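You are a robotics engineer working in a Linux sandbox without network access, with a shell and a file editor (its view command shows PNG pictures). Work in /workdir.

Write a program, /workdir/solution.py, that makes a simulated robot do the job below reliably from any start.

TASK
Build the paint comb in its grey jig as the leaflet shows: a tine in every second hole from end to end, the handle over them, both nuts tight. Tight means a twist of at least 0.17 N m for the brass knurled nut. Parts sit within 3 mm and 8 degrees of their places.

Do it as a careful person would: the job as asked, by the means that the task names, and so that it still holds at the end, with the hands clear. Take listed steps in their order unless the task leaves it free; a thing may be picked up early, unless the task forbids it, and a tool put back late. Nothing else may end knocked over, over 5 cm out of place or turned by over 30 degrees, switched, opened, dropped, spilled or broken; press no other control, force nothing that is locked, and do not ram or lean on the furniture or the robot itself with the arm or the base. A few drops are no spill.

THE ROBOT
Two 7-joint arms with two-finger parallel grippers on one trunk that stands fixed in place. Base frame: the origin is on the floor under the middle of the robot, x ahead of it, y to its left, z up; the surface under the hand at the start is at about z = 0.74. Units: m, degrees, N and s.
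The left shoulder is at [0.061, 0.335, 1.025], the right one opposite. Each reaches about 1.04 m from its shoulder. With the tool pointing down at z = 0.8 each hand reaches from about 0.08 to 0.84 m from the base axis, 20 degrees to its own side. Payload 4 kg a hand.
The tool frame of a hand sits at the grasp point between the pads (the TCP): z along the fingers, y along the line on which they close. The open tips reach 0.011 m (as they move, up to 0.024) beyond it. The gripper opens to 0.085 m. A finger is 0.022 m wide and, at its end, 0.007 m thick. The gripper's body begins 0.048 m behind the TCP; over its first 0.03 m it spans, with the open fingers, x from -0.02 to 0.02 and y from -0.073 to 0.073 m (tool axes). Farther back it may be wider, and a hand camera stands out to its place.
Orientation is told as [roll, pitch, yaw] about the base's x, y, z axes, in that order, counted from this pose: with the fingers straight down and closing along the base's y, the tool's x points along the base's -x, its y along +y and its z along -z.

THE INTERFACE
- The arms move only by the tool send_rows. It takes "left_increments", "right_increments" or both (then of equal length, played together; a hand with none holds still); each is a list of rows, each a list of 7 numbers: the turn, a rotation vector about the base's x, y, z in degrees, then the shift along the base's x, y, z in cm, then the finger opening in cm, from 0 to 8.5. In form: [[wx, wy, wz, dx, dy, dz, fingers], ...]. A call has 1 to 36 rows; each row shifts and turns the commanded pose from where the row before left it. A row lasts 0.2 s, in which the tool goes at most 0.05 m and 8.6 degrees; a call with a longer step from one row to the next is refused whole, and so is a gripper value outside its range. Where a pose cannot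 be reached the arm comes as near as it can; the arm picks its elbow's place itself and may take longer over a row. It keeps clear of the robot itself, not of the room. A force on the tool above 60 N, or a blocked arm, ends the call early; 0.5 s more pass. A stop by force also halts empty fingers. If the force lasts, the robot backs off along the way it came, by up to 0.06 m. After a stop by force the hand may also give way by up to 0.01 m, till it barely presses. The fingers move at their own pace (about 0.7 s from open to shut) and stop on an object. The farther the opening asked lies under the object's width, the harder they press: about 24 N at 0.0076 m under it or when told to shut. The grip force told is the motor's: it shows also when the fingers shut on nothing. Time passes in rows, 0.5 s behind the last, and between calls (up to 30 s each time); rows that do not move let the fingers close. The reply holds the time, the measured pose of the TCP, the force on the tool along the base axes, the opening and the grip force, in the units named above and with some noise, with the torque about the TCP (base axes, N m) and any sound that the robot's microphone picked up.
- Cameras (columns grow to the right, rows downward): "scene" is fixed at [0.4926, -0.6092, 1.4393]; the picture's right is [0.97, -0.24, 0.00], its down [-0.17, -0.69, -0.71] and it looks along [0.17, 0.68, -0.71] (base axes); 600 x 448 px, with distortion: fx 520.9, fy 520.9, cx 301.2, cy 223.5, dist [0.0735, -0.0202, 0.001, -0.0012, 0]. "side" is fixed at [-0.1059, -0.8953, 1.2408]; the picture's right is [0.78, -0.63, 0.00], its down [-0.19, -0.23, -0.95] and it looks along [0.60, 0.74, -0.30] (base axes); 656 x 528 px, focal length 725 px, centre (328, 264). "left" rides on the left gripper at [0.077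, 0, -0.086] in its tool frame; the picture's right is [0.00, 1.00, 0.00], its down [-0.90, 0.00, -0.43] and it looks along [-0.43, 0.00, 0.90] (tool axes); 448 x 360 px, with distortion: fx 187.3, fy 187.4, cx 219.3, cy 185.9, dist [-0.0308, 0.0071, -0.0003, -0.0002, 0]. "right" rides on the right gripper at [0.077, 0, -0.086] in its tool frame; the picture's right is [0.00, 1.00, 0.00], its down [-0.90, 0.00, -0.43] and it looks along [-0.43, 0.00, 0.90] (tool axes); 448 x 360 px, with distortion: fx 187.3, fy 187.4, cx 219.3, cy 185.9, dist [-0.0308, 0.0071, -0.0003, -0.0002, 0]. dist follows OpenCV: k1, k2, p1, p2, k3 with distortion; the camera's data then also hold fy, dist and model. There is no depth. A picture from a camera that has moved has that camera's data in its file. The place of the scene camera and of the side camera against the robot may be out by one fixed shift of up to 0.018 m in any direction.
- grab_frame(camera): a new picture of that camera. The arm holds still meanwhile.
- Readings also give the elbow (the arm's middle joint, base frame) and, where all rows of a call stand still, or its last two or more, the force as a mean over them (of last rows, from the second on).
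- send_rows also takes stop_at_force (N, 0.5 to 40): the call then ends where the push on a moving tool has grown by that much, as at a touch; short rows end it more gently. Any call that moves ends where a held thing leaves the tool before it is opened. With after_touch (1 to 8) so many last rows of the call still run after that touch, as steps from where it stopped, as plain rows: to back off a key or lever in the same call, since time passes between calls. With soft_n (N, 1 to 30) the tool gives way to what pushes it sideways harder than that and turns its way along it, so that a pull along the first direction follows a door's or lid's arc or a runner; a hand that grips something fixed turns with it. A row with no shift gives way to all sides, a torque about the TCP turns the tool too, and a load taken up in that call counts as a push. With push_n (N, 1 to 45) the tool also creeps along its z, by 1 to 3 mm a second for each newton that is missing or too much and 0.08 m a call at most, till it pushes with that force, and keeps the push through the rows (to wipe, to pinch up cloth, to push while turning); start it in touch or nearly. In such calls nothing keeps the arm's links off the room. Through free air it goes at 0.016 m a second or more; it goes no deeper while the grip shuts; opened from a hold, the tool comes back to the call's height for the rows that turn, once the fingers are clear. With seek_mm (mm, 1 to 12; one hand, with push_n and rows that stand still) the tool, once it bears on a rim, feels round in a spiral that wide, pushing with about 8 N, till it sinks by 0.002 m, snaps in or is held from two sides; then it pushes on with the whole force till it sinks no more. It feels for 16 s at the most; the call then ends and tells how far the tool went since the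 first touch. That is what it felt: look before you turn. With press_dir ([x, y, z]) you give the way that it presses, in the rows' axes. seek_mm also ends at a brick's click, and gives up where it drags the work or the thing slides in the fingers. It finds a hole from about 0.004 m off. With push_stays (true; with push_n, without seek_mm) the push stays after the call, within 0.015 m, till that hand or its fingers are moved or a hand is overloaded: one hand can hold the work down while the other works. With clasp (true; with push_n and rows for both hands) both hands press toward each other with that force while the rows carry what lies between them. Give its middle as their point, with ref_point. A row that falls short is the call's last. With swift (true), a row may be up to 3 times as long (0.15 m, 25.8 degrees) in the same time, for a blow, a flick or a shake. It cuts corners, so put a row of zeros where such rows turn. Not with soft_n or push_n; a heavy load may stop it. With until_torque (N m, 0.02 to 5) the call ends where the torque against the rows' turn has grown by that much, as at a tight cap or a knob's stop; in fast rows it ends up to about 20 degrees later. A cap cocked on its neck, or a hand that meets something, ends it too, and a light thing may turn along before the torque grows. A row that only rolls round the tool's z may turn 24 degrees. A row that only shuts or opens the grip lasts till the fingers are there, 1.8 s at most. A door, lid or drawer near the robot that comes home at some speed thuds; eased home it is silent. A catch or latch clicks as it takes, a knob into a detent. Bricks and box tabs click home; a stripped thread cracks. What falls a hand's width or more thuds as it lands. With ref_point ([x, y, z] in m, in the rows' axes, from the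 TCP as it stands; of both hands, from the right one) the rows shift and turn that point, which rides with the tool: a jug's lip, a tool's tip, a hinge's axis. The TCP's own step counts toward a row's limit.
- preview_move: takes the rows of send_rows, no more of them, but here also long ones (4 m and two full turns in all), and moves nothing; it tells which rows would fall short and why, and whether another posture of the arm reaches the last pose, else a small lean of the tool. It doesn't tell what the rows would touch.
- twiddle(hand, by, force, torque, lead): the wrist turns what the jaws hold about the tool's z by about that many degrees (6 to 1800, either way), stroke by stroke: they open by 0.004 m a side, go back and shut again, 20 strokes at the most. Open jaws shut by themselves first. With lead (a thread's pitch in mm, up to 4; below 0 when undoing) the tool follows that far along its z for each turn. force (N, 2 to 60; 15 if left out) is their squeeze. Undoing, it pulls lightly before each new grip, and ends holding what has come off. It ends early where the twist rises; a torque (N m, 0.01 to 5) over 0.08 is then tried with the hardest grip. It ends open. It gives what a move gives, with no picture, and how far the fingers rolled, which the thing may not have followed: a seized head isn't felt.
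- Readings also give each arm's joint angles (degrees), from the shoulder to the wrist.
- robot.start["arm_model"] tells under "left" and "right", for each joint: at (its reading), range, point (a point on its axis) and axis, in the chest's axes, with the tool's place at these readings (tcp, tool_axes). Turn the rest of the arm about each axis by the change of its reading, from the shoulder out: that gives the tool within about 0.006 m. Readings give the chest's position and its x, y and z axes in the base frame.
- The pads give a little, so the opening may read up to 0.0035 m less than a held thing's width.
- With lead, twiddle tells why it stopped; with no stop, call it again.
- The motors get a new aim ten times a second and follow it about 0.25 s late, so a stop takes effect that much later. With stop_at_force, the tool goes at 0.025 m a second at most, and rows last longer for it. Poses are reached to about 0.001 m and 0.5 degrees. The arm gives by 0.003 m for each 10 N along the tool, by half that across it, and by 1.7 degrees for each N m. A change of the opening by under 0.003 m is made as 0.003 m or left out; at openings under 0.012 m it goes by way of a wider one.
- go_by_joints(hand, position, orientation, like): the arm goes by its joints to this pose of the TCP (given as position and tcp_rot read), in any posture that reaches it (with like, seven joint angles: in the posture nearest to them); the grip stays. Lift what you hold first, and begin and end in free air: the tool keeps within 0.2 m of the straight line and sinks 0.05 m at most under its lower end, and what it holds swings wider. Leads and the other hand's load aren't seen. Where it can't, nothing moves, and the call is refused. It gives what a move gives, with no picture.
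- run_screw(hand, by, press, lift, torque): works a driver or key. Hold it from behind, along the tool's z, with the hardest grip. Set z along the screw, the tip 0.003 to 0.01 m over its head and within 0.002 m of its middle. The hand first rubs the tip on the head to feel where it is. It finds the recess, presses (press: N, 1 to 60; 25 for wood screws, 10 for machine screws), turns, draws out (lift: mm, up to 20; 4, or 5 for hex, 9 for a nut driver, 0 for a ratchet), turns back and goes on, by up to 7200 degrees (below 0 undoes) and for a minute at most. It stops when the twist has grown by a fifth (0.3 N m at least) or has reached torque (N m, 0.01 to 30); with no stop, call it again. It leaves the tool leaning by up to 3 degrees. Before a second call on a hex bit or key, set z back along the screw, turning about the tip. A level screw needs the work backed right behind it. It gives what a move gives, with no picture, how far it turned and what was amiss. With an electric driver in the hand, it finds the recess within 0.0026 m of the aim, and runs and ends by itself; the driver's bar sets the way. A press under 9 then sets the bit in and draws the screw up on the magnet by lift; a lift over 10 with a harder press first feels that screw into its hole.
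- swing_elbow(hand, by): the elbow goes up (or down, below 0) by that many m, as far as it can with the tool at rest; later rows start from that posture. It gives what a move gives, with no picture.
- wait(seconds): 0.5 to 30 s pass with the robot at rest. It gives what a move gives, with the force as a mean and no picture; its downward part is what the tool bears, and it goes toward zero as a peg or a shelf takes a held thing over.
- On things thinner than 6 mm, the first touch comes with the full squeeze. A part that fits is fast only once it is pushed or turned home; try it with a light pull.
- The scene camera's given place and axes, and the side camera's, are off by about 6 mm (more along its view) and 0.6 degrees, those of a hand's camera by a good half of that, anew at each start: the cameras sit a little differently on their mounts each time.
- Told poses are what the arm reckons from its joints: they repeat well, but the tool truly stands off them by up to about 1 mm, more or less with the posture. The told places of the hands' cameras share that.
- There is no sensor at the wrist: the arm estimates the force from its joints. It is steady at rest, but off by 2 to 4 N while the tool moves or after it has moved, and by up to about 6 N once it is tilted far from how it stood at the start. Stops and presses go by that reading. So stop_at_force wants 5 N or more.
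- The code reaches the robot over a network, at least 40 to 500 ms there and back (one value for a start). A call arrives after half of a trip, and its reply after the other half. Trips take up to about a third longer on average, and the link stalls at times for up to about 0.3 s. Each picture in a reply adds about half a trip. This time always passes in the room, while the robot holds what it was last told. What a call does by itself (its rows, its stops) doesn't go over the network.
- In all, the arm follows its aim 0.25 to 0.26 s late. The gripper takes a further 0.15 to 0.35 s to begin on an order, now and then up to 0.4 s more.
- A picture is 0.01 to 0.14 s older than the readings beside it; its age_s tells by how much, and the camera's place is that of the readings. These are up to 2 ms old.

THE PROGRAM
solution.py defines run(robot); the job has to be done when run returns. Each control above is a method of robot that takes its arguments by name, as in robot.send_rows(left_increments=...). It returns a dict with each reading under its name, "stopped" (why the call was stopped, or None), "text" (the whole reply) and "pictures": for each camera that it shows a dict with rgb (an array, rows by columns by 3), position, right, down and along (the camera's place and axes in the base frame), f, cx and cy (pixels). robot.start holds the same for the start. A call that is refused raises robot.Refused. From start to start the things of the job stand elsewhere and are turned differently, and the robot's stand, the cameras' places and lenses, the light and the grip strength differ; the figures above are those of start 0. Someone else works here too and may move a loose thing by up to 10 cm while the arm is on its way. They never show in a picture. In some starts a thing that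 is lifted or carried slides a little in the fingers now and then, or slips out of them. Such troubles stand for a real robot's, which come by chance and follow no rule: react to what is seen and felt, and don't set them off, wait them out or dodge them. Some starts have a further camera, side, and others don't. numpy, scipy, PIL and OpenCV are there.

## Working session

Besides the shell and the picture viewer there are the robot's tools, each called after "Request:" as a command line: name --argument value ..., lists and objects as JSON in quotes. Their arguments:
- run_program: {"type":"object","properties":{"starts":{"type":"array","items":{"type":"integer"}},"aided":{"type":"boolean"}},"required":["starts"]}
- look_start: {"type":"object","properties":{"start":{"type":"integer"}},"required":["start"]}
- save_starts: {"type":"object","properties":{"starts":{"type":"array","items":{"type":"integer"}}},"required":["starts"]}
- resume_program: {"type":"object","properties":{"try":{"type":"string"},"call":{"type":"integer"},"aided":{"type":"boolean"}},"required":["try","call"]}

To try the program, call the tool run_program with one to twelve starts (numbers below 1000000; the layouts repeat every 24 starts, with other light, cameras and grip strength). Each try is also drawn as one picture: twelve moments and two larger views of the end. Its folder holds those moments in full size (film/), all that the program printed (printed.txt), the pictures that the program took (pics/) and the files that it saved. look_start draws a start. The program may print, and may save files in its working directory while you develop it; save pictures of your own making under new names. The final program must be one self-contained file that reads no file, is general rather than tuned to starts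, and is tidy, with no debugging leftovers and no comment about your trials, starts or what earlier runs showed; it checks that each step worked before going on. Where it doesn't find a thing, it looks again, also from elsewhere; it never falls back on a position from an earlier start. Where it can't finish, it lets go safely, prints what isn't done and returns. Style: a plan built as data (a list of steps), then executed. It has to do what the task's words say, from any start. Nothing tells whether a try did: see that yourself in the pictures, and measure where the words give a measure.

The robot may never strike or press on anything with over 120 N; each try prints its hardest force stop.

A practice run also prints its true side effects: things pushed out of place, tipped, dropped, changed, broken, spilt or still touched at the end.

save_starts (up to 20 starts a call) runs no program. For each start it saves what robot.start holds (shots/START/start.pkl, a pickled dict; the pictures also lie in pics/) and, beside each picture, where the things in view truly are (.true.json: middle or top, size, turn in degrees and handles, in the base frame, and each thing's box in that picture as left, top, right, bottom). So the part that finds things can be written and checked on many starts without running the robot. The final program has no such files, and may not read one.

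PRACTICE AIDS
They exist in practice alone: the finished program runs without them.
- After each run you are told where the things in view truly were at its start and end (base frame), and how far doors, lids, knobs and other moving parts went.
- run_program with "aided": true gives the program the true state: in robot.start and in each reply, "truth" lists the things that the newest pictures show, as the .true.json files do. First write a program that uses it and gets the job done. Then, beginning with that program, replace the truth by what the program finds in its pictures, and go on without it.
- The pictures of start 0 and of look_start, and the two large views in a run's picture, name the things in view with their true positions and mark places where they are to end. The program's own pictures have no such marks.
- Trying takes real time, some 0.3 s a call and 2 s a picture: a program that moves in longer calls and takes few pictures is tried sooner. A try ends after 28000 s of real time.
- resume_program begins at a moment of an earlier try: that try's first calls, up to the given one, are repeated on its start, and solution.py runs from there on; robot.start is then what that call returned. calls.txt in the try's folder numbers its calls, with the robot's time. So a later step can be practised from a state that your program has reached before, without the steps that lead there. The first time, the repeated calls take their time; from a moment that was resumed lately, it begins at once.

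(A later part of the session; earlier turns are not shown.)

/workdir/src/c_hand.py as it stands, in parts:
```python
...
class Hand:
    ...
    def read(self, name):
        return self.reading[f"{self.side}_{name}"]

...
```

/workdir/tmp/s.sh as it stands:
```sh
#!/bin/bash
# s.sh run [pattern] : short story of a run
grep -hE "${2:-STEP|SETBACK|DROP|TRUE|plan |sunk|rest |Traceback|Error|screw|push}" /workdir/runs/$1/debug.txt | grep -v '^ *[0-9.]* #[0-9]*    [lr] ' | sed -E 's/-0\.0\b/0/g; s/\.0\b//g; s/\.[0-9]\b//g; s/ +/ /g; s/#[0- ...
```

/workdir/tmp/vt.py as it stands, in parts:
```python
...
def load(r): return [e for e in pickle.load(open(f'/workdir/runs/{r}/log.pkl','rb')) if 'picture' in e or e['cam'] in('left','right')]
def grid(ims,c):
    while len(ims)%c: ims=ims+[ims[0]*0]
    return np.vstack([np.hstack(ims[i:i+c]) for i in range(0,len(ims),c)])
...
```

Request:
run_program --starts '[1200,1201,1202,1203,1204,1205,1206,1207,1208,1209,1228,1252]'

```text
start 1200: the program ran to its end; ended at 995 s after 483 calls; force stops 0; side effects: none; picture: runs/053_start1200/film.png
truly, at the start (base frame, m): grey comb jig middle [0.628, 0.05, 0.77], turned -90.0 degrees; drilled comb bar middle [0.578, 0.228, 0.772], turned -173.0 degrees; green-headed tine middle [0.527, -0.183, 0.78], turned -94.0 degrees; green-headed tine middle [0.577, -0.187, 0.78], turned -94.0 degrees; green-headed tine middle [0.627, -0.191, 0.78], turned -94.0 degrees; green-headed tine middle [0.676, -0.195, 0.78], turned -94.0 degrees; green-headed tine middle [0.726, -0.199, 0.78], turned -94.0 degrees; teal comb handle middle [0.678, 0.375, 0.768], turned -156.0 degrees; brass knurled nut middle [0.57, -0.277, 0.754], turned -94.0 degrees; brass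 knurled nut middle [0.681, -0.244, 0.754], turned 54.0 degrees; comb tine board middle [0.623, -0.236, 0.769], turned -94.0 degrees; comb bar board middle [0.594, 0.316, 0.744], turned -88.0 degrees; comb leaflet middle [0.893, 0.05, 0.873], turned -90.0 degrees
truly, at the end (base frame, m): grey comb jig middle [0.628, 0.05, 0.77], turned -90.0 degrees; drilled comb bar middle [0.628, 0.051, 0.815], turned 90.0 degrees; green-headed tine middle [0.628, 0.016, 0.789], turned -97.0 degrees; green-headed tine middle [0.627, 0.121, 0.789], turned -73.0 degrees; green-headed tine middle [0.627, 0.086, 0.789], turned -52.0 degrees; green-headed tine middle [0.627, 0.05, 0.789], turned -164.0 degrees; green-headed tine middle [0.627, -0.019, 0.789], turned -103.0 degrees; teal comb handle middle [0.628, 0.052, 0.83], turned 90.0 degrees; brass knurled nut middle [0.628, -0.043, 0.832], turned -83.0 degrees; brass knurled nut middle [0.627, 0.145, 0.832], turned 26.0 degrees; comb bar board middle [0.594, 0.316, 0.744], turned -88.0 degrees; comb tine board middle [0.623, -0.236, 0.769], turned -94.0 degrees
put a tine into hole 9: the tine slipped out of the fingers
put a tine into hole 9: the tine was laid down for a better grip
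put a tine into hole 9: the tine slipped out of the fingers
put a tine into hole 9: the left arm was stopped: stopped in row 1 (left hand): the held thing left the tool; the commanded pose is now the measured one
put a tine into hole 9: the tine slipped out of the fingers
put a tine into hole 9: the tine is not seen in its seat
set the handle over the tines: the handle slipped out of the fingers
The comb is built.

start 1201: the program ran to its end; ended at 630 s after 321 calls; force stops 0; side effects: none; picture: runs/053_start1201/film.png
truly, at the start (base frame, m): grey comb jig middle [0.678, 0.15, 0.77], turned -90.0 degrees; drilled comb bar middle [0.661, 0.422, 0.772], turned -13.0 degrees; green-headed tine middle [0.572, -0.101, 0.78], turned -89.0 degrees; green-headed tine middle [0.622, -0.1, 0.78], turned -89.0 degrees; green-headed tine middle [0.672, -0.098, 0.78], turned -89.0 degrees; green-headed tine middle [0.722, -0.097, 0.78], turned -89.0 degrees; green-headed tine middle [0.772, -0.096, 0.78], turned -89.0 degrees; teal comb handle middle [0.615, 0.569, 0.771], turned -176.0 degrees; brass knurled nut middle [0.616, -0.17, 0.754], turned -24.0 degrees; brass knurled nut middle [0.709, -0.06, 0.754], turned 59.0 degrees; comb tine board middle [0.673, -0.143, 0.769], turned -89.0 degrees
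truly, at the end (base frame, m): grey comb jig middle [0.678, 0.15, 0.77], turned -90.0 degrees; drilled comb bar middle [0.678, 0.151, 0.815], turned -90.0 degrees; teal comb handle middle [0.678, 0.151, 0.83], turned 90.0 degrees; brass knurled nut middle [0.678, 0.057, 0.832], turned 14.0 degrees; brass knurled nut middle [0.679, 0.245, 0.832], turned 117.0 degrees; comb bar board middle [0.622, 0.475, 0.744], turned -78.0 degrees
The comb is built.

start 1202: the program ran to its end; ended at 905 s after 389 calls; force stops 0; side effects: none; picture: runs/053_start1202/film.png
truly, at the start (base frame, m): grey comb jig middle [0.678, 0.15, 0.77], turned -90.0 degrees; drilled comb bar middle [0.68, 0.403, 0.772], turned -10.0 degrees; green-headed tine middle [0.58, -0.132, 0.78], turned -90.0 degrees; green-headed tine middle [0.63, -0.133, 0.78], turned -90.0 degrees; green-headed tine middle [0.68, -0.133, 0.78], turned -90.0 degrees; green-headed tine middle [0.73, -0.133, 0.78], turned -90.0 degrees; green-headed tine middle [0.78, -0.134, 0.78], turned -90.0 degrees; teal comb handle middle [0.69, 0.54, 0.768], turned 164.0 degrees; brass knurled nut middle [0.629, -0.223, 0.754], turned -90.0 degrees; brass knurled nut middle [0.735, -0.212, 0.754], turned -80.0 degrees; comb tine board middle [0.68, -0.178, 0.769], turned -90.0 degrees
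truly, at the end (base frame, m): grey comb jig middle [0.678, 0.15, 0.77], turned -90.0 degrees; drilled comb bar middle [0.677, 0.15, 0.815], turned -90.0 degrees; green-headed tine middle [0.677, 0.116, 0.789], turned -102.0 degrees; green-headed tine middle [0.677, 0.185, 0.789], turned -105.0 degrees; green-headed tine middle [0.677, 0.221, 0.789], turned -133.0 degrees; green-headed tine middle [0.677, 0.15, 0.789], turned -46.0 degrees; green-headed tine middle [0.678, 0.081, 0.789], turned 75.0 degrees; teal comb handle middle [0.678, 0.15, 0.83], turned 90.0 degrees; brass knurled nut middle [0.678, 0.056, 0.832], turned -85.0 degrees; brass knurled nut middle [0.677, 0.244, 0.832], turned -62.0 degrees; comb bar board middle [0.652, 0.437, 0.744], turned -82.0 degrees
put a tine into hole 9: the tine slipped out of the fingers
put a tine into hole 9: the tine was laid down for a better grip
The comb is built.

start 1203: the program ran to its end; ended at 954 s after 430 calls; force stops 0; side effects: none; picture: runs/053_start1203/film.png
truly, at the start (base frame, m): grey comb jig middle [0.624, 0.044, 0.77], turned -173.0 degrees; drilled comb bar middle [0.611, 0.322, 0.772], turned 168.0 degrees; green-headed tine middle [0.528, -0.155, 0.78], turned -90.0 degrees; green-headed tine middle [0.578, -0.155, 0.78], turned -90.0 degrees; green-headed tine middle [0.628, -0.155, 0.78], turned -90.0 degrees; green-headed tine middle [0.678, -0.155, 0.78], turned -90.0 degrees; green-headed tine middle [0.728, -0.155, 0.78], turned -90.0 degrees; teal comb handle middle [0.569, 0.486, 0.768], turned 46.0 degrees; brass knurled nut middle [0.578, -0.117, 0.754], turned -90.0 degrees; brass knurled nut middle [0.683, -0.212, 0.754], turned 118.0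 degrees; comb tine board middle [0.628, -0.2, 0.769], turned -90.0 degrees; comb bar board middle [0.595, 0.406, 0.744], turned -87.0 degrees; comb leaflet middle [0.893, 0.1, 0.873], turned -90.0 degrees
truly, at the end (base frame, m): grey comb jig middle [0.624, 0.044, 0.77], turned -173.0 degrees; drilled comb bar middle [0.623, 0.044, 0.815], turned -173.0 degrees; green-headed tine middle [0.693, 0.052, 0.789], turned -11.0 degrees; green-headed tine middle [0.554, 0.036, 0.789], turned -96.0 degrees; green-headed tine middle [0.589, 0.04, 0.789], turned -39.0 degrees; green-headed tine middle [0.623, 0.044, 0.789], turned -107.0 degrees; green-headed tine middle [0.658, 0.048, 0.789], turned -68.0 degrees; teal comb handle middle [0.623, 0.043, 0.83], turned -173.0 degrees; brass knurled nut middle [0.53, 0.033, 0.832], turned -43.0 degrees; brass knurled nut middle [0.717, 0.055, 0.832], turned 88.0 degrees; comb bar board middle [0.595, 0.406, 0.744], turned -87.0 degrees
set the handle over the tines: the handle slipped out of the fingers
set the handle over the tines: the handle was laid down for a better grip
The comb is built.

start 1204: the program ran to its end; ended at 937 s after 481 calls; force stops 0; side effects: none; picture: runs/053_start1204/film.png
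truly, at the start (base frame, m): grey comb jig middle [0.728, 0.1, 0.77], turned -90.0 degrees; drilled comb bar middle [0.736, 0.282, 0.754], turned 180.0 degrees; green-headed tine middle [0.622, -0.172, 0.78], turned -94.0 degrees; green-headed tine middle [0.672, -0.176, 0.78], turned -94.0 degrees; green-headed tine middle [0.722, -0.18, 0.78], turned -94.0 degrees; green-headed tine middle [0.822, -0.187, 0.78], turned -94.0 degrees; teal comb handle middle [0.682, 0.517, 0.771], turned -39.0 degrees; brass knurled nut middle [0.666, -0.266, 0.754], turned -94.0 degrees; brass knurled nut middle [0.765, -0.273, 0.754], turned -94.0 degrees; comb tine board middle [0.719, -0.224, 0.769], turned -94.0 degrees
truly, at the end (base frame, m): grey comb jig middle [0.728, 0.1, 0.77], turned -90.0 degrees; drilled comb bar middle [0.728, 0.1, 0.815], turned -90.0 degrees; teal comb handle middle [0.727, 0.1, 0.83], turned -90.0 degrees; brass knurled nut middle [0.728, 0.194, 0.832], turned -4.0 degrees; brass knurled nut middle [0.727, 0.006, 0.832], turned -84.0 degrees; comb bar board middle [0.707, 0.443, 0.744], turned -95.0 degrees
lay the bar in the jig: the bar was laid down for a better grip
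lay the bar in the jig: the bar slipped out of the fingers
set the handle over the tines: the handle slipped out of the fingers
set the first nut on its stud: the fingers did not shut on the nut
set the first nut on its stud: the nut slipped out of the fingers
The comb is built.

start 1205: the program ran to its end; ended at 1028 s after 573 calls; force stops 0; side effects: none; picture: runs/053_start1205/film.png
truly, at the start (base frame, m): grey comb jig middle [0.668, 0.065, 0.77], turned 166.0 degrees; drilled comb bar middle [0.632, 0.348, 0.772], turned 172.0 degrees; green-headed tine middle [0.578, -0.105, 0.78], turned -90.0 degrees; green-headed tine middle [0.628, -0.105, 0.78], turned -90.0 degrees; green-headed tine middle [0.678, -0.105, 0.78], turned -90.0 degrees; green-headed tine middle [0.728, -0.105, 0.78], turned -90.0 degrees; green-headed tine middle [0.778, -0.105, 0.78], turned -90.0 degrees; teal comb handle middle [0.664, 0.543, 0.771], turned 177.0 degrees; brass knurled nut middle [0.628, -0.195, 0.754], turned -90.0 degrees; brass knurled nut middle [0.742, -0.064, 0.754], turned -54.0 degrees; comb tine board middle [0.678, -0.15, 0.769], turned -90.0 degrees; comb bar board middle [0.662, 0.449, 0.744], turned -100.0 degrees
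truly, at the end (base frame, m): grey comb jig middle [0.668, 0.065, 0.77], turned 166.0 degrees; drilled comb bar middle [0.667, 0.065, 0.815], turned 166.0 degrees; green-headed tine middle [0.736, 0.048, 0.789], turned 144.0 degrees; green-headed tine middle [0.599, 0.081, 0.789], turned -90.0 degrees; green-headed tine middle [0.634, 0.073, 0.789], turned -130.0 degrees; green-headed tine middle [0.668, 0.064, 0.789], turned -85.0 degrees; green-headed tine middle [0.701, 0.056, 0.789], turned 121.0 degrees; teal comb handle middle [0.667, 0.064, 0.83], turned 166.0 degrees; brass knurled nut middle [0.759, 0.043, 0.832], turned -113.0 degrees; brass knurled nut middle [0.576, 0.087, 0.832], turned 6.0 degrees; comb bar board middle [0.662, 0.449, 0.744], turned -100.0 degrees
put a tine into hole 1: the tine slipped out of the fingers
put a tine into hole 1: the tine slipped out of the fingers
put a tine into hole 1: the tine was laid down for a better grip
put a tine into hole 9: the tine is not seen in its seat
put a tine into hole 9: the tine was laid down for a better grip
set the first nut on its stud: the nut slipped out of the fingers
set the second nut on its stud: the nut slipped out of the fingers
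The comb is built.

start 1206: the program ran to its end; ended at 941 s after 437 calls; force stops 0; side effects: none; picture: runs/053_start1206/film.png
truly, at the start (base frame, m): grey comb jig middle [0.629, 0.077, 0.77], turned -148.0 degrees; drilled comb bar middle [0.612, 0.292, 0.772], turned 147.0 degrees; green-headed tine middle [0.528, -0.155, 0.78], turned -90.0 degrees; green-headed tine middle [0.578, -0.155, 0.78], turned -90.0 degrees; green-headed tine middle [0.628, -0.155, 0.78], turned -90.0 degrees; green-headed tine middle [0.678, -0.155, 0.78], turned -90.0 degrees; green-headed tine middle [0.728, -0.155, 0.78], turned -90.0 degrees; teal comb handle middle [0.695, 0.397, 0.768], turned -3.0 degrees; brass knurled nut middle [0.579, -0.108, 0.754], turned -164.0 degrees; brass knurled nut middle [0.678, -0.245, 0.754], turned -90.0 degrees; comb tine board middle [0.628, -0.2, 0.769], turned -90.0 degrees; comb bar board middle [0.605, 0.402, 0.744], turned -93.0 degrees; comb leaflet middle [0.9, 0.093, 0.873], turned -91.0 degrees
truly, at the end (base frame, m): grey comb jig middle [0.629, 0.077, 0.77], turned -148.0 degrees; drilled comb bar middle [0.629, 0.077, 0.815], turned -149.0 degrees; green-headed tine middle [0.69, 0.114, 0.789], turned 16.0 degrees; green-headed tine middle [0.57, 0.041, 0.789], turned 138.0 degrees; green-headed tine middle [0.599, 0.06, 0.789], turned -134.0 degrees; green-headed tine middle [0.63, 0.078, 0.789], turned -67.0 degrees; green-headed tine middle [0.66, 0.096, 0.789], turned 15.0 degrees; teal comb handle middle [0.63, 0.078, 0.83], turned 31.0 degrees; brass knurled nut middle [0.549, 0.029, 0.832], turned -121.0 degrees; brass knurled nut middle [0.71, 0.126, 0.832], turned -75.0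 degrees; comb bar board middle [0.605, 0.402, 0.744], turned -93.0 degrees
lay the bar in the jig: the bar slipped out of the fingers
put a tine into hole 1: the tine slipped out of the fingers
put a tine into hole 1: the tine was laid down for a better grip
put a tine into hole 1: the tine was laid down for a better grip
The comb is built.

start 1207: the program ran to its end; ended at 745 s after 367 calls; force stops 0; side effects: none; picture: runs/053_start1207/film.png
truly, at the start (base frame, m): grey comb jig middle [0.728, 0.1, 0.77], turned -90.0 degrees; drilled comb bar middle [0.73, 0.299, 0.772], turned -6.0 degrees; green-headed tine middle [0.622, -0.146, 0.78], turned -100.0 degrees; green-headed tine middle [0.671, -0.155, 0.78], turned -100.0 degrees; green-headed tine middle [0.72, -0.163, 0.78], turned -100.0 degrees; green-headed tine middle [0.769, -0.172, 0.78], turned -100.0 degrees; green-headed tine middle [0.819, -0.18, 0.78], turned -100.0 degrees; teal comb handle middle [0.677, 0.495, 0.768], turned -29.0 degrees; brass knurled nut middle [0.673, -0.209, 0.754], turned 128.0 degrees; brass knurled nut middle [0.768, -0.231, 0.754], turned -94.0 degrees; comb tine board middle [0.712, -0.208, 0.769], turned -100.0 degrees; comb bar board middle [0.727, 0.394, 0.744], turned -89.0 degrees
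truly, at the end (base frame, m): grey comb jig middle [0.728, 0.1, 0.77], turned -90.0 degrees; drilled comb bar middle [0.728, 0.101, 0.815], turned -90.0 degrees; green-headed tine middle [0.728, 0.101, 0.789], turned -129.0 degrees; green-headed tine middle [0.728, 0.171, 0.789], turned 137.0 degrees; green-headed tine middle [0.728, 0.136, 0.789], turned -137.0 degrees; green-headed tine middle [0.728, 0.066, 0.789], turned -75.0 degrees; green-headed tine middle [0.727, 0.031, 0.789], turned -34.0 degrees; teal comb handle middle [0.728, 0.101, 0.83], turned -91.0 degrees; brass knurled nut middle [0.728, 0.195, 0.832], turned 115.0 degrees; brass knurled nut middle [0.727, 0.007, 0.832], turned -113.0 degrees; comb bar board middle [0.727, 0.394, 0.744], turned -89.0 degrees
The comb is built.

start 1208: the program ran to its end; ended at 805 s after 414 calls; force stops 0; side effects: none; picture: runs/053_start1208/film.png
truly, at the start (base frame, m): grey comb jig middle [0.684, 0.16, 0.77], turned 21.0 degrees; drilled comb bar middle [0.671, 0.466, 0.772], turned -1.0 degrees; green-headed tine middle [0.575, -0.072, 0.78], turned -93.0 degrees; green-headed tine middle [0.625, -0.075, 0.78], turned -93.0 degrees; green-headed tine middle [0.675, -0.078, 0.78], turned -93.0 degrees; green-headed tine middle [0.725, -0.081, 0.78], turned -93.0 degrees; green-headed tine middle [0.775, -0.084, 0.78], turned -93.0 degrees; teal comb handle middle [0.645, 0.554, 0.771], turned -25.0 degrees; brass knurled nut middle [0.618, -0.146, 0.754], turned -28.0 degrees; brass knurled nut middle [0.729, -0.142, 0.754], turned -115.0 degrees; comb tine board middle [0.672, -0.123, 0.769], turned -93.0 degrees
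truly, at the end (base frame, m): grey comb jig middle [0.684, 0.16, 0.77], turned 21.0 degrees; drilled comb bar middle [0.684, 0.16, 0.815], turned 22.0 degrees; green-headed tine middle [0.75, 0.186, 0.789], turned -82.0 degrees; green-headed tine middle [0.619, 0.134, 0.789], turned -53.0 degrees; green-headed tine middle [0.652, 0.147, 0.789], turned -16.0 degrees; green-headed tine middle [0.685, 0.16, 0.789], turned -79.0 degrees; green-headed tine middle [0.717, 0.173, 0.789], turned -92.0 degrees; teal comb handle middle [0.685, 0.161, 0.83], turned 22.0 degrees; brass knurled nut middle [0.597, 0.125, 0.832], turned -14.0 degrees; brass knurled nut middle [0.772, 0.194, 0.832], turned -113.0 degrees; comb bar board middle [0.672, 0.516, 0.744], turned -91.0 degrees
The comb is built.

start 1209: the program ran to its end; ended at 650 s after 321 calls; force stops 0; side effects: none; picture: runs/053_start1209/film.png
truly, at the start (base frame, m): grey comb jig middle [0.678, 0.25, 0.77], turned -90.0 degrees; drilled comb bar middle [0.65, 0.486, 0.772], turned 0.0 degrees; green-headed tine middle [0.578, -0.005, 0.78], turned -90.0 degrees; green-headed tine middle [0.628, -0.005, 0.78], turned -90.0 degrees; green-headed tine middle [0.678, -0.005, 0.78], turned -90.0 degrees; green-headed tine middle [0.728, -0.005, 0.78], turned -90.0 degrees; green-headed tine middle [0.778, -0.005, 0.78], turned -90.0 degrees; teal comb handle middle [0.681, 0.616, 0.771], turned -169.0 degrees; brass knurled nut middle [0.631, -0.077, 0.754], turned -107.0 degrees; brass knurled nut middle [0.728, -0.095, 0.754], turned -90.0 degrees; comb tine board middle [0.678, -0.05, 0.769], turned -90.0 degrees; comb bar board middle [0.65, 0.536, 0.744], turned -90.0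 degrees
truly, at the end (base frame, m): grey comb jig middle [0.678, 0.25, 0.77], turned -90.0 degrees; drilled comb bar middle [0.678, 0.251, 0.815], turned -90.0 degrees; green-headed tine middle [0.678, 0.216, 0.789], turned -70.0 degrees; green-headed tine middle [0.678, 0.286, 0.789], turned -74.0 degrees; green-headed tine middle [0.678, 0.321, 0.789], turned 15.0 degrees; green-headed tine middle [0.678, 0.251, 0.789], turned -76.0 degrees; green-headed tine middle [0.678, 0.181, 0.789], turned -48.0 degrees; teal comb handle middle [0.678, 0.251, 0.83], turned 89.0 degrees; brass knurled nut middle [0.679, 0.345, 0.832], turned -68.0 degrees; brass knurled nut middle [0.677, 0.157, 0.832], turned -97.0 degrees; comb bar board middle [0.65, 0.536, 0.744], turned -90.0 degrees
The comb is built.

start 1228: the program ran to its end; ended at 1109 s after 568 calls; force stops 0; side effects: none; picture: runs/053_start1228/film.png
truly, at the start (base frame, m): grey comb jig middle [0.728, 0.1, 0.77], turned -90.0 degrees; drilled comb bar middle [0.736, 0.282, 0.754], turned 180.0 degrees; green-headed tine middle [0.622, -0.172, 0.78], turned -94.0 degrees; green-headed tine middle [0.672, -0.176, 0.78], turned -94.0 degrees; green-headed tine middle [0.722, -0.18, 0.78], turned -94.0 degrees; green-headed tine middle [0.772, -0.183, 0.78], turned -94.0 degrees; green-headed tine middle [0.822, -0.187, 0.78], turned -94.0 degrees; teal comb handle middle [0.682, 0.517, 0.771], turned -39.0 degrees; brass knurled nut middle [0.666, -0.266, 0.754], turned -94.0 degrees; brass knurled nut middle [0.765, -0.273, 0.754], turned -94.0 degrees; comb tine board middle [0.719, -0.224, 0.769], turned -94.0 degrees
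truly, at the end (base frame, m): grey comb jig middle [0.728, 0.1, 0.77], turned -90.0 degrees; drilled comb bar middle [0.728, 0.1, 0.815], turned 90.0 degrees; green-headed tine middle [0.728, 0.065, 0.789], turned -75.0 degrees; green-headed tine middle [0.728, 0.134, 0.789], turned 32.0 degrees; green-headed tine middle [0.729, 0.17, 0.789], turned -179.0 degrees; green-headed tine middle [0.728, 0.099, 0.789], turned 134.0 degrees; green-headed tine middle [0.727, 0.03, 0.789], turned -75.0 degrees; teal comb handle middle [0.727, 0.1, 0.83], turned -90.0 degrees; brass knurled nut middle [0.729, 0.194, 0.832], turned -71.0 degrees; brass knurled nut middle [0.727, 0.006, 0.832], turned -115.0 degrees; comb bar board middle [0.707, 0.443, 0.744], turned -95.0 degrees
lay the bar in the jig: the bar slipped out of the fingers
lay the bar in the jig: the bar was laid down for a better grip
set the handle over the tines: the handle slipped out of the fingers
set the second nut on its stud: the nut did not go into its seat
The comb is built.

start 1252: the program ran to its end; ended at 873 s after 425 calls; force stops 0; side effects: none; picture: runs/053_start1252/film.png
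truly, at the start (base frame, m): grey comb jig middle [0.728, 0.1, 0.77], turned -90.0 degrees; drilled comb bar middle [0.736, 0.282, 0.754], turned 180.0 degrees; green-headed tine middle [0.622, -0.172, 0.78], turned -94.0 degrees; green-headed tine middle [0.672, -0.176, 0.78], turned -94.0 degrees; green-headed tine middle [0.722, -0.18, 0.78], turned -94.0 degrees; green-headed tine middle [0.772, -0.183, 0.78], turned -94.0 degrees; green-headed tine middle [0.822, -0.187, 0.78], turned -94.0 degrees; teal comb handle middle [0.682, 0.517, 0.771], turned -39.0 degrees; brass knurled nut middle [0.666, -0.266, 0.754], turned -94.0 degrees; brass knurled nut middle [0.765, -0.273, 0.754], turned -94.0 degrees; comb tine board middle [0.719, -0.224, 0.769], turned -94.0 degrees
truly, at the end (base frame, m): grey comb jig middle [0.728, 0.1, 0.77], turned -90.0 degrees; drilled comb bar middle [0.728, 0.1, 0.815], turned 90.0 degrees; green-headed tine middle [0.727, 0.064, 0.789], turned -102.0 degrees; green-headed tine middle [0.727, 0.134, 0.789], turned -75.0 degrees; green-headed tine middle [0.728, 0.17, 0.789], turned -166.0 degrees; green-headed tine middle [0.727, 0.099, 0.789], turned -165.0 degrees; green-headed tine middle [0.728, 0.03, 0.789], turned -38.0 degrees; teal comb handle middle [0.728, 0.099, 0.83], turned -90.0 degrees; brass knurled nut middle [0.727, 0.194, 0.832], turned -74.0 degrees; brass knurled nut middle [0.728, 0.006, 0.832], turned -88.0 degrees; comb bar board middle [0.707, 0.443, 0.744], turned -95.0 degrees
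lay the bar in the jig: the bar slipped out of the fingers
lay the bar in the jig: the bar was laid down for a better grip
The comb is built.
```

View /workdir/runs/053_start1201/film.png

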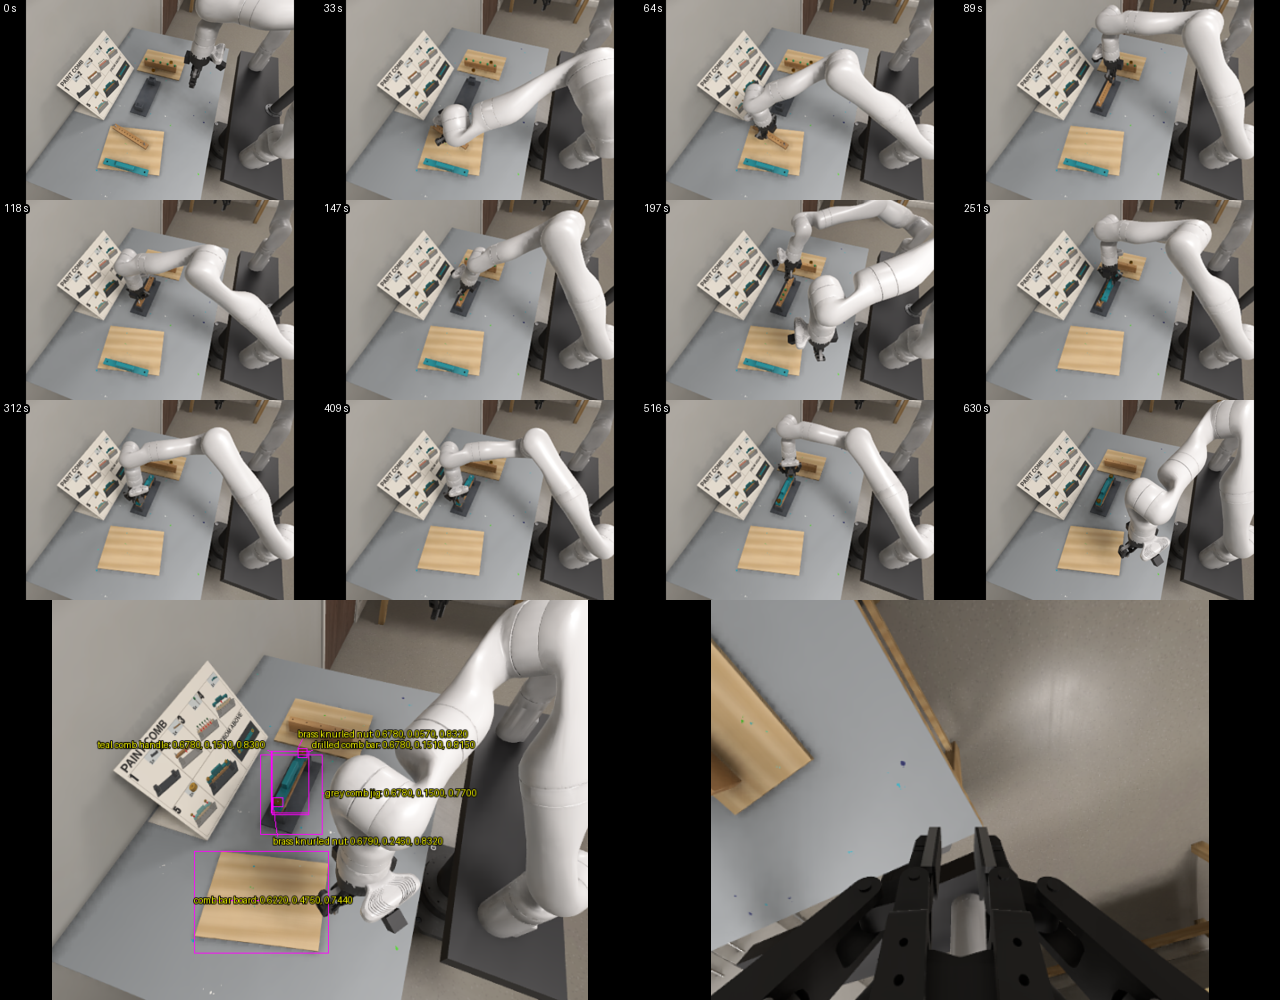

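View /workdir/runs/053_start1204/film.png

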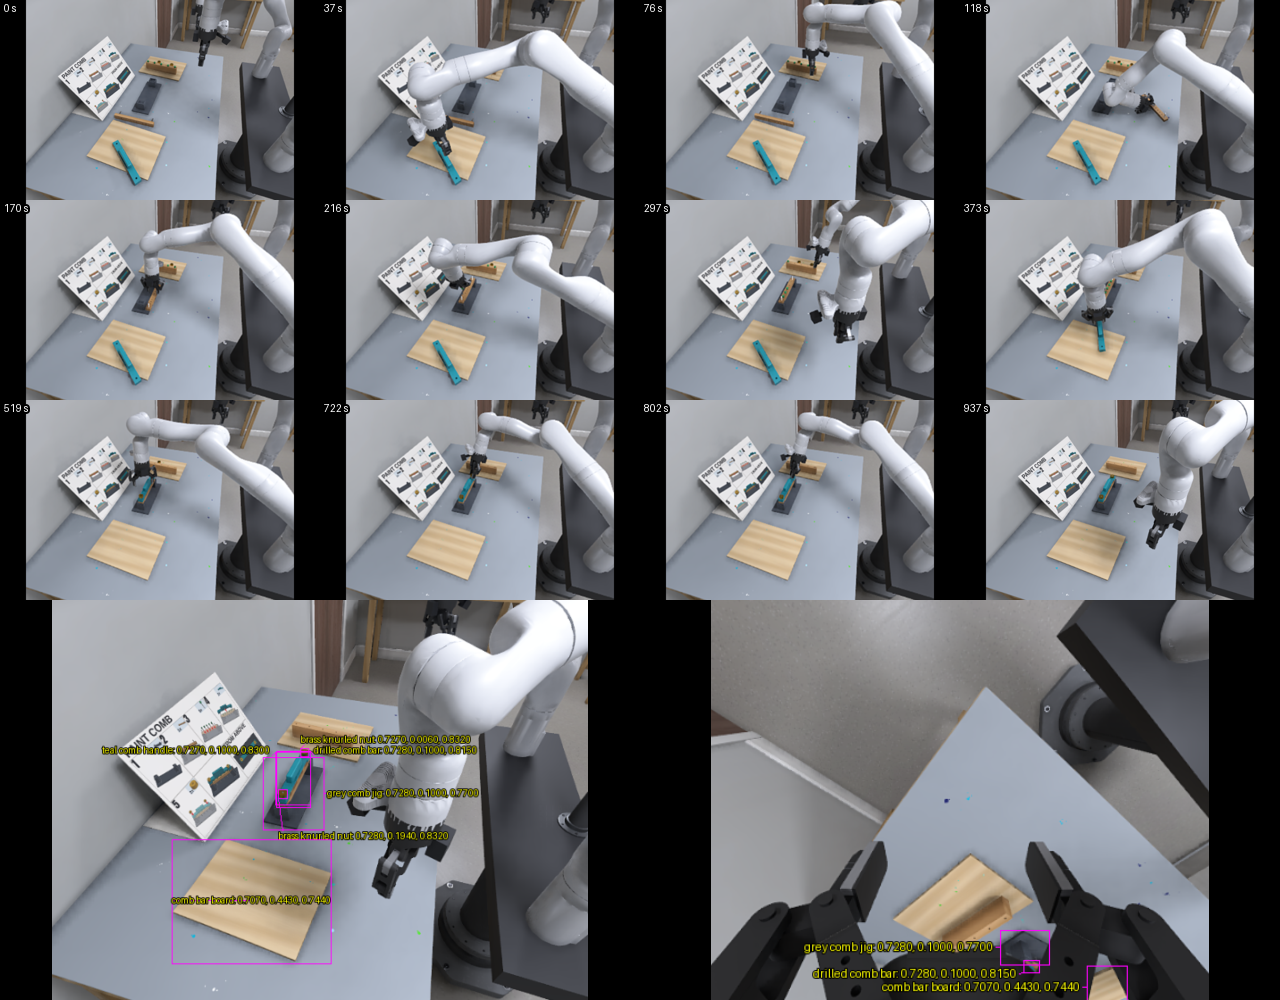

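```bash
cd /workdir && ls runs/053_start1201 runs/053_start1201/film
```

```text
runs/053_start1201:
calls.txt
ckpt.pkl
debug.txt
film
film.png
log.pkl
pics
printed.txt
solution.py

runs/053_start1201/film:
00_0s.png
01_33s.png
02_64s.png
03_89s.png
04_118s.png
05_147s.png
06_197s.png
07_251s.png
08_312s.png
09_409s.png
10_516s.png
11_630s.png
```

```bash
cd /workdir && cat tmp/sv.py | head -30; cat tmp/crop.py; for r in 1201 1204; do grep -E "sits (tine|handle)|   view" runs/053_start$r/debug.txt | grep -B2 "sits" | tail -22; done
```

```text
# sv.py cols scale run:views ...   (views: a,b,c or a-b)
exec(open('/workdir/tmp/vt.py').read())
ims=[]
for a in sys.argv[3:]:
    r,vs=a.split(':'); L=load(r); idx=[]
    for p in vs.split(','):
        idx+=list(range(int(p.split('-')[0]),int(p.split('-')[1])+1)) if '-' in p[1:] else [int(p)]
    for i in idx:
        if i<len(L): e=L[i]; ims.append(draw(mkview(e),[it for it in e['items'] if float(it[2][:4])>.3],float(sys.argv[2]),label=f"{r[-7:]} v{i} t{e['t']:.0f}"))
cv2.imwrite('/workdir/tmp/a.png',grid(ims,int(sys.argv[1])))
# crop.py run views x y z half scale
exec(open('/workdir/tmp/vt.py').read())
L=load(sys.argv[1]); P=np.array([float(a) for a in sys.argv[3:6]]); h=int(sys.argv[6]); s=int(sys.argv[7]); ims=[]
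for i in map(int,sys.argv[2].split(',')):
    v=mkview(L[i]); c=np.round(v.project(P)).astype(int); im=np.pad(cv2.imdecode(L[i]['picture']['rgb'],1)[:,:,::-1],((h,h),(h,h),(0,0)))
    ims.append(cv2.resize(im[c[1]:c[1]+2*h,c[0]:c[0]+2*h],None,fx=s,fy=s,interpolation=cv2.INTER_CUBIC))
cv2.imwrite('/workdir/tmp/a.png',grid(ims,min(len(ims),4)))
 121.4 #69    view 22
 121.4 #69 sits tine (0.5 -0.1 0.0|-0.0 0.0 0.0) 1.0
--
 139.3 #82    view 25
 149.2 #90    view 26
 149.2 #90 sits tine (0.7 0.2 0.0|-0.0 0.0 0.0) 1.0
--
 165.8 #102    view 29
 175.7 #110    view 30
 175.7 #110 sits tine (0.3 0.6 0.0|-0.0 0.0 0.0) 1.0
--
 195.3 #121    view 33
 205.2 #129    view 34
 205.2 #129 sits tine (-0.2 0.9 0.0|-0.0 0.0 0.0) 1.0
--
 225.6 #140    view 37
 236.0 #148    view 38
 236.0 #148 sits tine (0.3 0.2 0.0|0.0 0.0 0.0) 1.0
--
 272.0 #171    view 44
 277.5 #173    view 45
 277.5 #173 sits handle (0.1 0.5 0.5|-0.4 0.2 0.0) 0.9
 232.7 #132    view 43
 232.7 #132 sits tine (-0.3 -0.5 0.0|0.0 0.0 0.0) 1.0
--
 246.8 #141    view 46
 257.1 #149    view 47
 257.1 #149 sits tine (0.4 -0.0 0.0|0.0 0.0 0.0) 1.0
--
 278.7 #161    view 50
 288.6 #169    view 51
 288.6 #169 sits tine (-1.0 0.8 0.0|0.0 0.0 0.0) 0.93
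--
 302.1 #178    view 54
 313.2 #187    view 55
 313.2 #187 sits tine (-1.2 0.6 0.0|-0.0 0.0 0.0) 1.0
--
 326.0 #196    view 58
 336.4 #204    view 59
 336.4 #204 sits tine (-0.9 0.4 0.0|-0.0 0.0 0.0) 0.93
--
 415.0 #253    view 71
 420.5 #255    view 72
 420.5 #255 sits handle (0.4 -0.9 0.0|0.0 -0.1 0.0) 0.91
```

```bash
cd /workdir && cat tmp/vt.py | head -30; cat > tmp/last.py <<'E'
exec(open('/workdir/tmp/vt.py').read())
ims=[]
for r in sys.argv[1:]:
    L=load(r)
    # views in which the handle is on, looking across the work
    hs=[i for i,e in enumerate(L) if e['step'].startswith('set the handle')]
    for i in hs[-3:]+[len(L)-2,len(L)-1]:
        im=cv2.imdecode(L[i]['picture']['rgb'],1)[:,:,::-1]
        ims.append(cv2.resize(im[20:280,60:400],None,fx=1.15,fy=1.15,interpolation=cv2.INTER_CUBIC))
cv2.imwrite('/workdir/tmp/a.png',grid(ims,5))
E
python tmp/last.py 053_start1201 053_start1204
```

```text
import sys,glob,pickle,time
exec(''.join(open(f).read() for f in sorted(glob.glob('/workdir/src/[a-z]_*.py'))))
def trace(*a): pass
def brief(T): return '(%.1f %.1f %.1f|%.1f %.1f %.1f)'%(*(T[:3,3]*1e3),*angles(T))
def remember_view(*a): return []
MODELS={m.name:m for m in list(globals().values()) if isinstance(m,Model)}
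np.set_printoptions(precision=2,suppress=True,linewidth=190)
def hpose(st,h): r=st[h+'_tcp_rot']; return frame(st[h+'_position'],r[2],-r[1],r[0])
def mkview(e,mount=None):
    if 'picture' in e:
        p=dict(e['picture']); p['rgb']=cv2.imdecode(p['rgb'],1); return View(p,e['hand_pose'],e['opening'],e['mount'] if mount is None else mount)
    h=e['cam']; return View(e['reply']['pictures'][h],hpose(e['last'],h),e['last'][h+'_grip_width'],np.eye(4) if mount is None else mount)
def load(r): return [e for e in pickle.load(open(f'/workdir/runs/{r}/log.pkl','rb')) if 'picture' in e or e['cam'] in('left','right')]
def grid(ims,c):
    while len(ims)%c: ims=ims+[ims[0]*0]
    return np.vstack([np.hstack(ims[i:i+c]) for i in range(0,len(ims),c)])
def draw(v,items=(),s=1,mask=False,label=''):
    im=cv2.resize(np.clip(v.rgb[:,:,::-1],0,255).astype(np.uint8),None,fx=s,fy=s,interpolation=cv2.INTER_CUBIC).copy()
    if mask:
        o=cv2.resize(v.open,None,fx=s,fy=s,interpolation=cv2.INTER_NEAREST); im[cv2.morphologyEx(o,cv2.MORPH_GRADIENT,np.ones((2,2)))>0]=(255,0,255)
    for m,T,*t in items:
        m=MODELS.get(m,m); P,_=outline(v,m,T)
        for q in (v.project(apply(T,np.vstack([P,np.reshape(m.holes,(-1,3))])))+.5)*s-.5: cv2.circle(im,tuple(np.round(q).astype(int).tolist()),0,(0,0,255),-1)
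        if t: cv2.putText(im,t[0],tuple((v.project(T[:3,3])*s+6).astype(int).tolist()),0,.4,(255,0,0),1)
    cv2.putText(im,label,(4,16),0,.55,(0,0,255),1)
    return im
def truths(e,n): return [t for t in e['reply'].get('truth',[]) if t['name'].endswith(n)]
```

View /workdir/tmp/a.png

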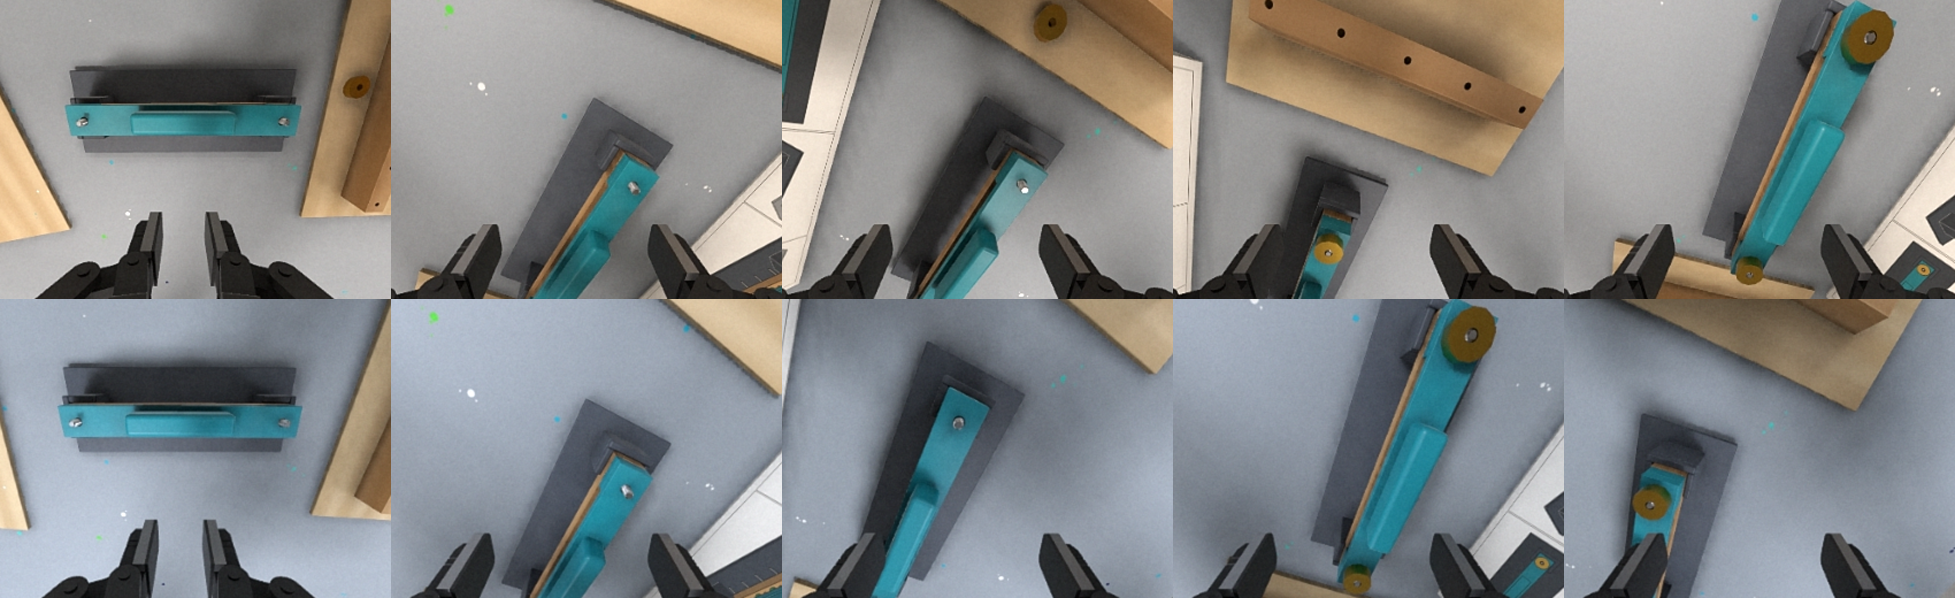

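```bash
cd /workdir && for r in 1200 1205; do echo == $r; bash tmp/s.sh 053_start$r "STEP|SETBACK|plan |sunk|rest |sits|stock" 130 | awk '/STEP 8/{p=1} /STEP 9/{p=0} p'; done; echo == 1228;  bash tmp/s.sh 053_start1228 "STEP|SETBACK|plan |sunk|rest |sits|stock|stud|held" 130 | awk '/STEP 12/{p=1} /STEP 13/{p=0} p'
```

```text
== 1200
 220 STEP 8 put a tine into hole 9
 220 plan tine (725 -198 799|0 0 0) 2 (right, (725 -198 825|-165 0 0))
 233 !! the tine slipped 
 249 stock tine [(648 -113 746|-25 84 0)] 
 249 plan tine (648 -113 746|-25 84 0) relay 141 (right, (644 -113 770|-70 -20 0))
 273 rest (400 61 746|-90 84 0) (404 64 771|-136 -9 -10)
 280 !! the tine was laid down for a better grip 
 302 stock tine [(395 60 746|-89 84 0)] 
 307 plan tine (395 60 746|-89 84 0) 77 (left, (395 74 769|91 -40 0))
 325 !! the tine slipped 
 326 !! the left arm was stopped: stopped in row 1 (left hand): the held thing left the tool; the commanded pose is now the measur
 355 stock tine [(393 34 746|-87 84 0)] 
 360 plan tine (393 34 746|-87 84 0) 77 (right, (393 48 769|93 -40 0))
 378 !! the tine slipped 
 394 stock tine [(397 27 746|-84 84 0)] 
 400 plan tine (397 27 746|-84 84 0) 72 (right, (395 40 769|95 -40 0))
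 438 sunk tine 1
 444 sits tine (5 0 0|0 0 0) 0.63
 444 !! the tine is not seen in its seat 
 458 stock tine [(628 -20 808|0 0 0)] 
 458 plan tine (628 -20 808|0 0 0) 3 (right, (628 -20 834|-105 0 0))
 480 sunk tine -0
 485 sits tine (-1 0 0|0 0 0) 1
== 1205
 301 STEP 8 put a tine into hole 9
 306 plan tine (400 71 746|-87 84 0) 79 (right, (399 84 769|-87 35 0))
 342 sunk tine -1
 347 sits tine (0 0 0|0 0 0) 0
 347 !! the tine is not seen in its seat 
 361 stock tine [(750 126 746|92 84 0)] vague
 379 stock tine [(750 126 746|92 84 0)] 
 379 plan tine (750 126 746|92 84 0) relay 15 (left, (750 124 769|92 -10 0))
 396 rest (400 54 746|90 84 0) (400 51 769|90 -10 0)
 402 !! the tine was laid down for a better grip 
 417 stock tine [(399 55 746|91 84 0)] 
 421 plan tine (399 55 746|91 84 0) 72 (right, (400 38 767|-89 -50 0))
 443 sunk tine 35
 449 sunk tine -0
 459 sits tine (-0 0 0|0 0 0) 1
== 1228
 668 STEP 12 set the second nut on its stud
 668 plan nut (766 -273 749|0 0 0) 17 (right, (763 -273 776|-165 -10 0))
 686 held nut (0 0 0|0 0 0) 0.65 abs (2 0 -28|0 9 0)
 686 stud (728 5 827|-90 0 0) 0.86 (-0 1 0|0 0 0)
 690 sunk nut 2
 695 sunk nut 3
 699 sunk nut 3
 702 sunk nut 3
 706 sunk nut 3
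 710 sunk nut 3
 716 sunk nut 3
 721 sunk nut 3
 723 held nut (0 0 0|0 0 0) 0.73 abs (2 0 -28|0 9 0)
 723 stud (729 5 827|-90 0 0) 1 (-0 1 0|0 0 0)
 727 sunk nut 3
 731 sunk nut 3
 736 sunk nut 3
 741 sunk nut 3
 745 sunk nut 3
 750 sunk nut 3
 754 sunk nut 3
 758 sunk nut 3
 760 held nut (0 -0 0|0 0 0) 0.65 abs (2 -0 -28|0 9 0)
 760 stud (728 5 827|-90 0 0) 0.93 (0 1 0|0 0 0)
 764 sunk nut 3
 770 sunk nut 3
 773 sunk nut 3
 779 sunk nut 3
 784 sunk nut 3
 789 sunk nut 3
 792 sunk nut 3
 796 sunk nut 2
 803 rest (400 29 740|-135 0 0) (398 28 769|-135 -9 0)
 812 !! the nut did not go into its seat 
 828 stock nut [(399 29 740|0 0 0)] 
 828 plan nut (399 29 740|0 0 0) 13 (right, (398 26 767|-105 -10 0))
 845 held nut (0 0 -0|0 0 0) 0.73 abs (2 0 -28|0 10 0)
 845 stud (729 5 827|-90 0 0) 0.93 (0 1 0|0 0 0)
 849 sunk nut -1
 863 sits nut (0 1 0|0 0 0) 0
```

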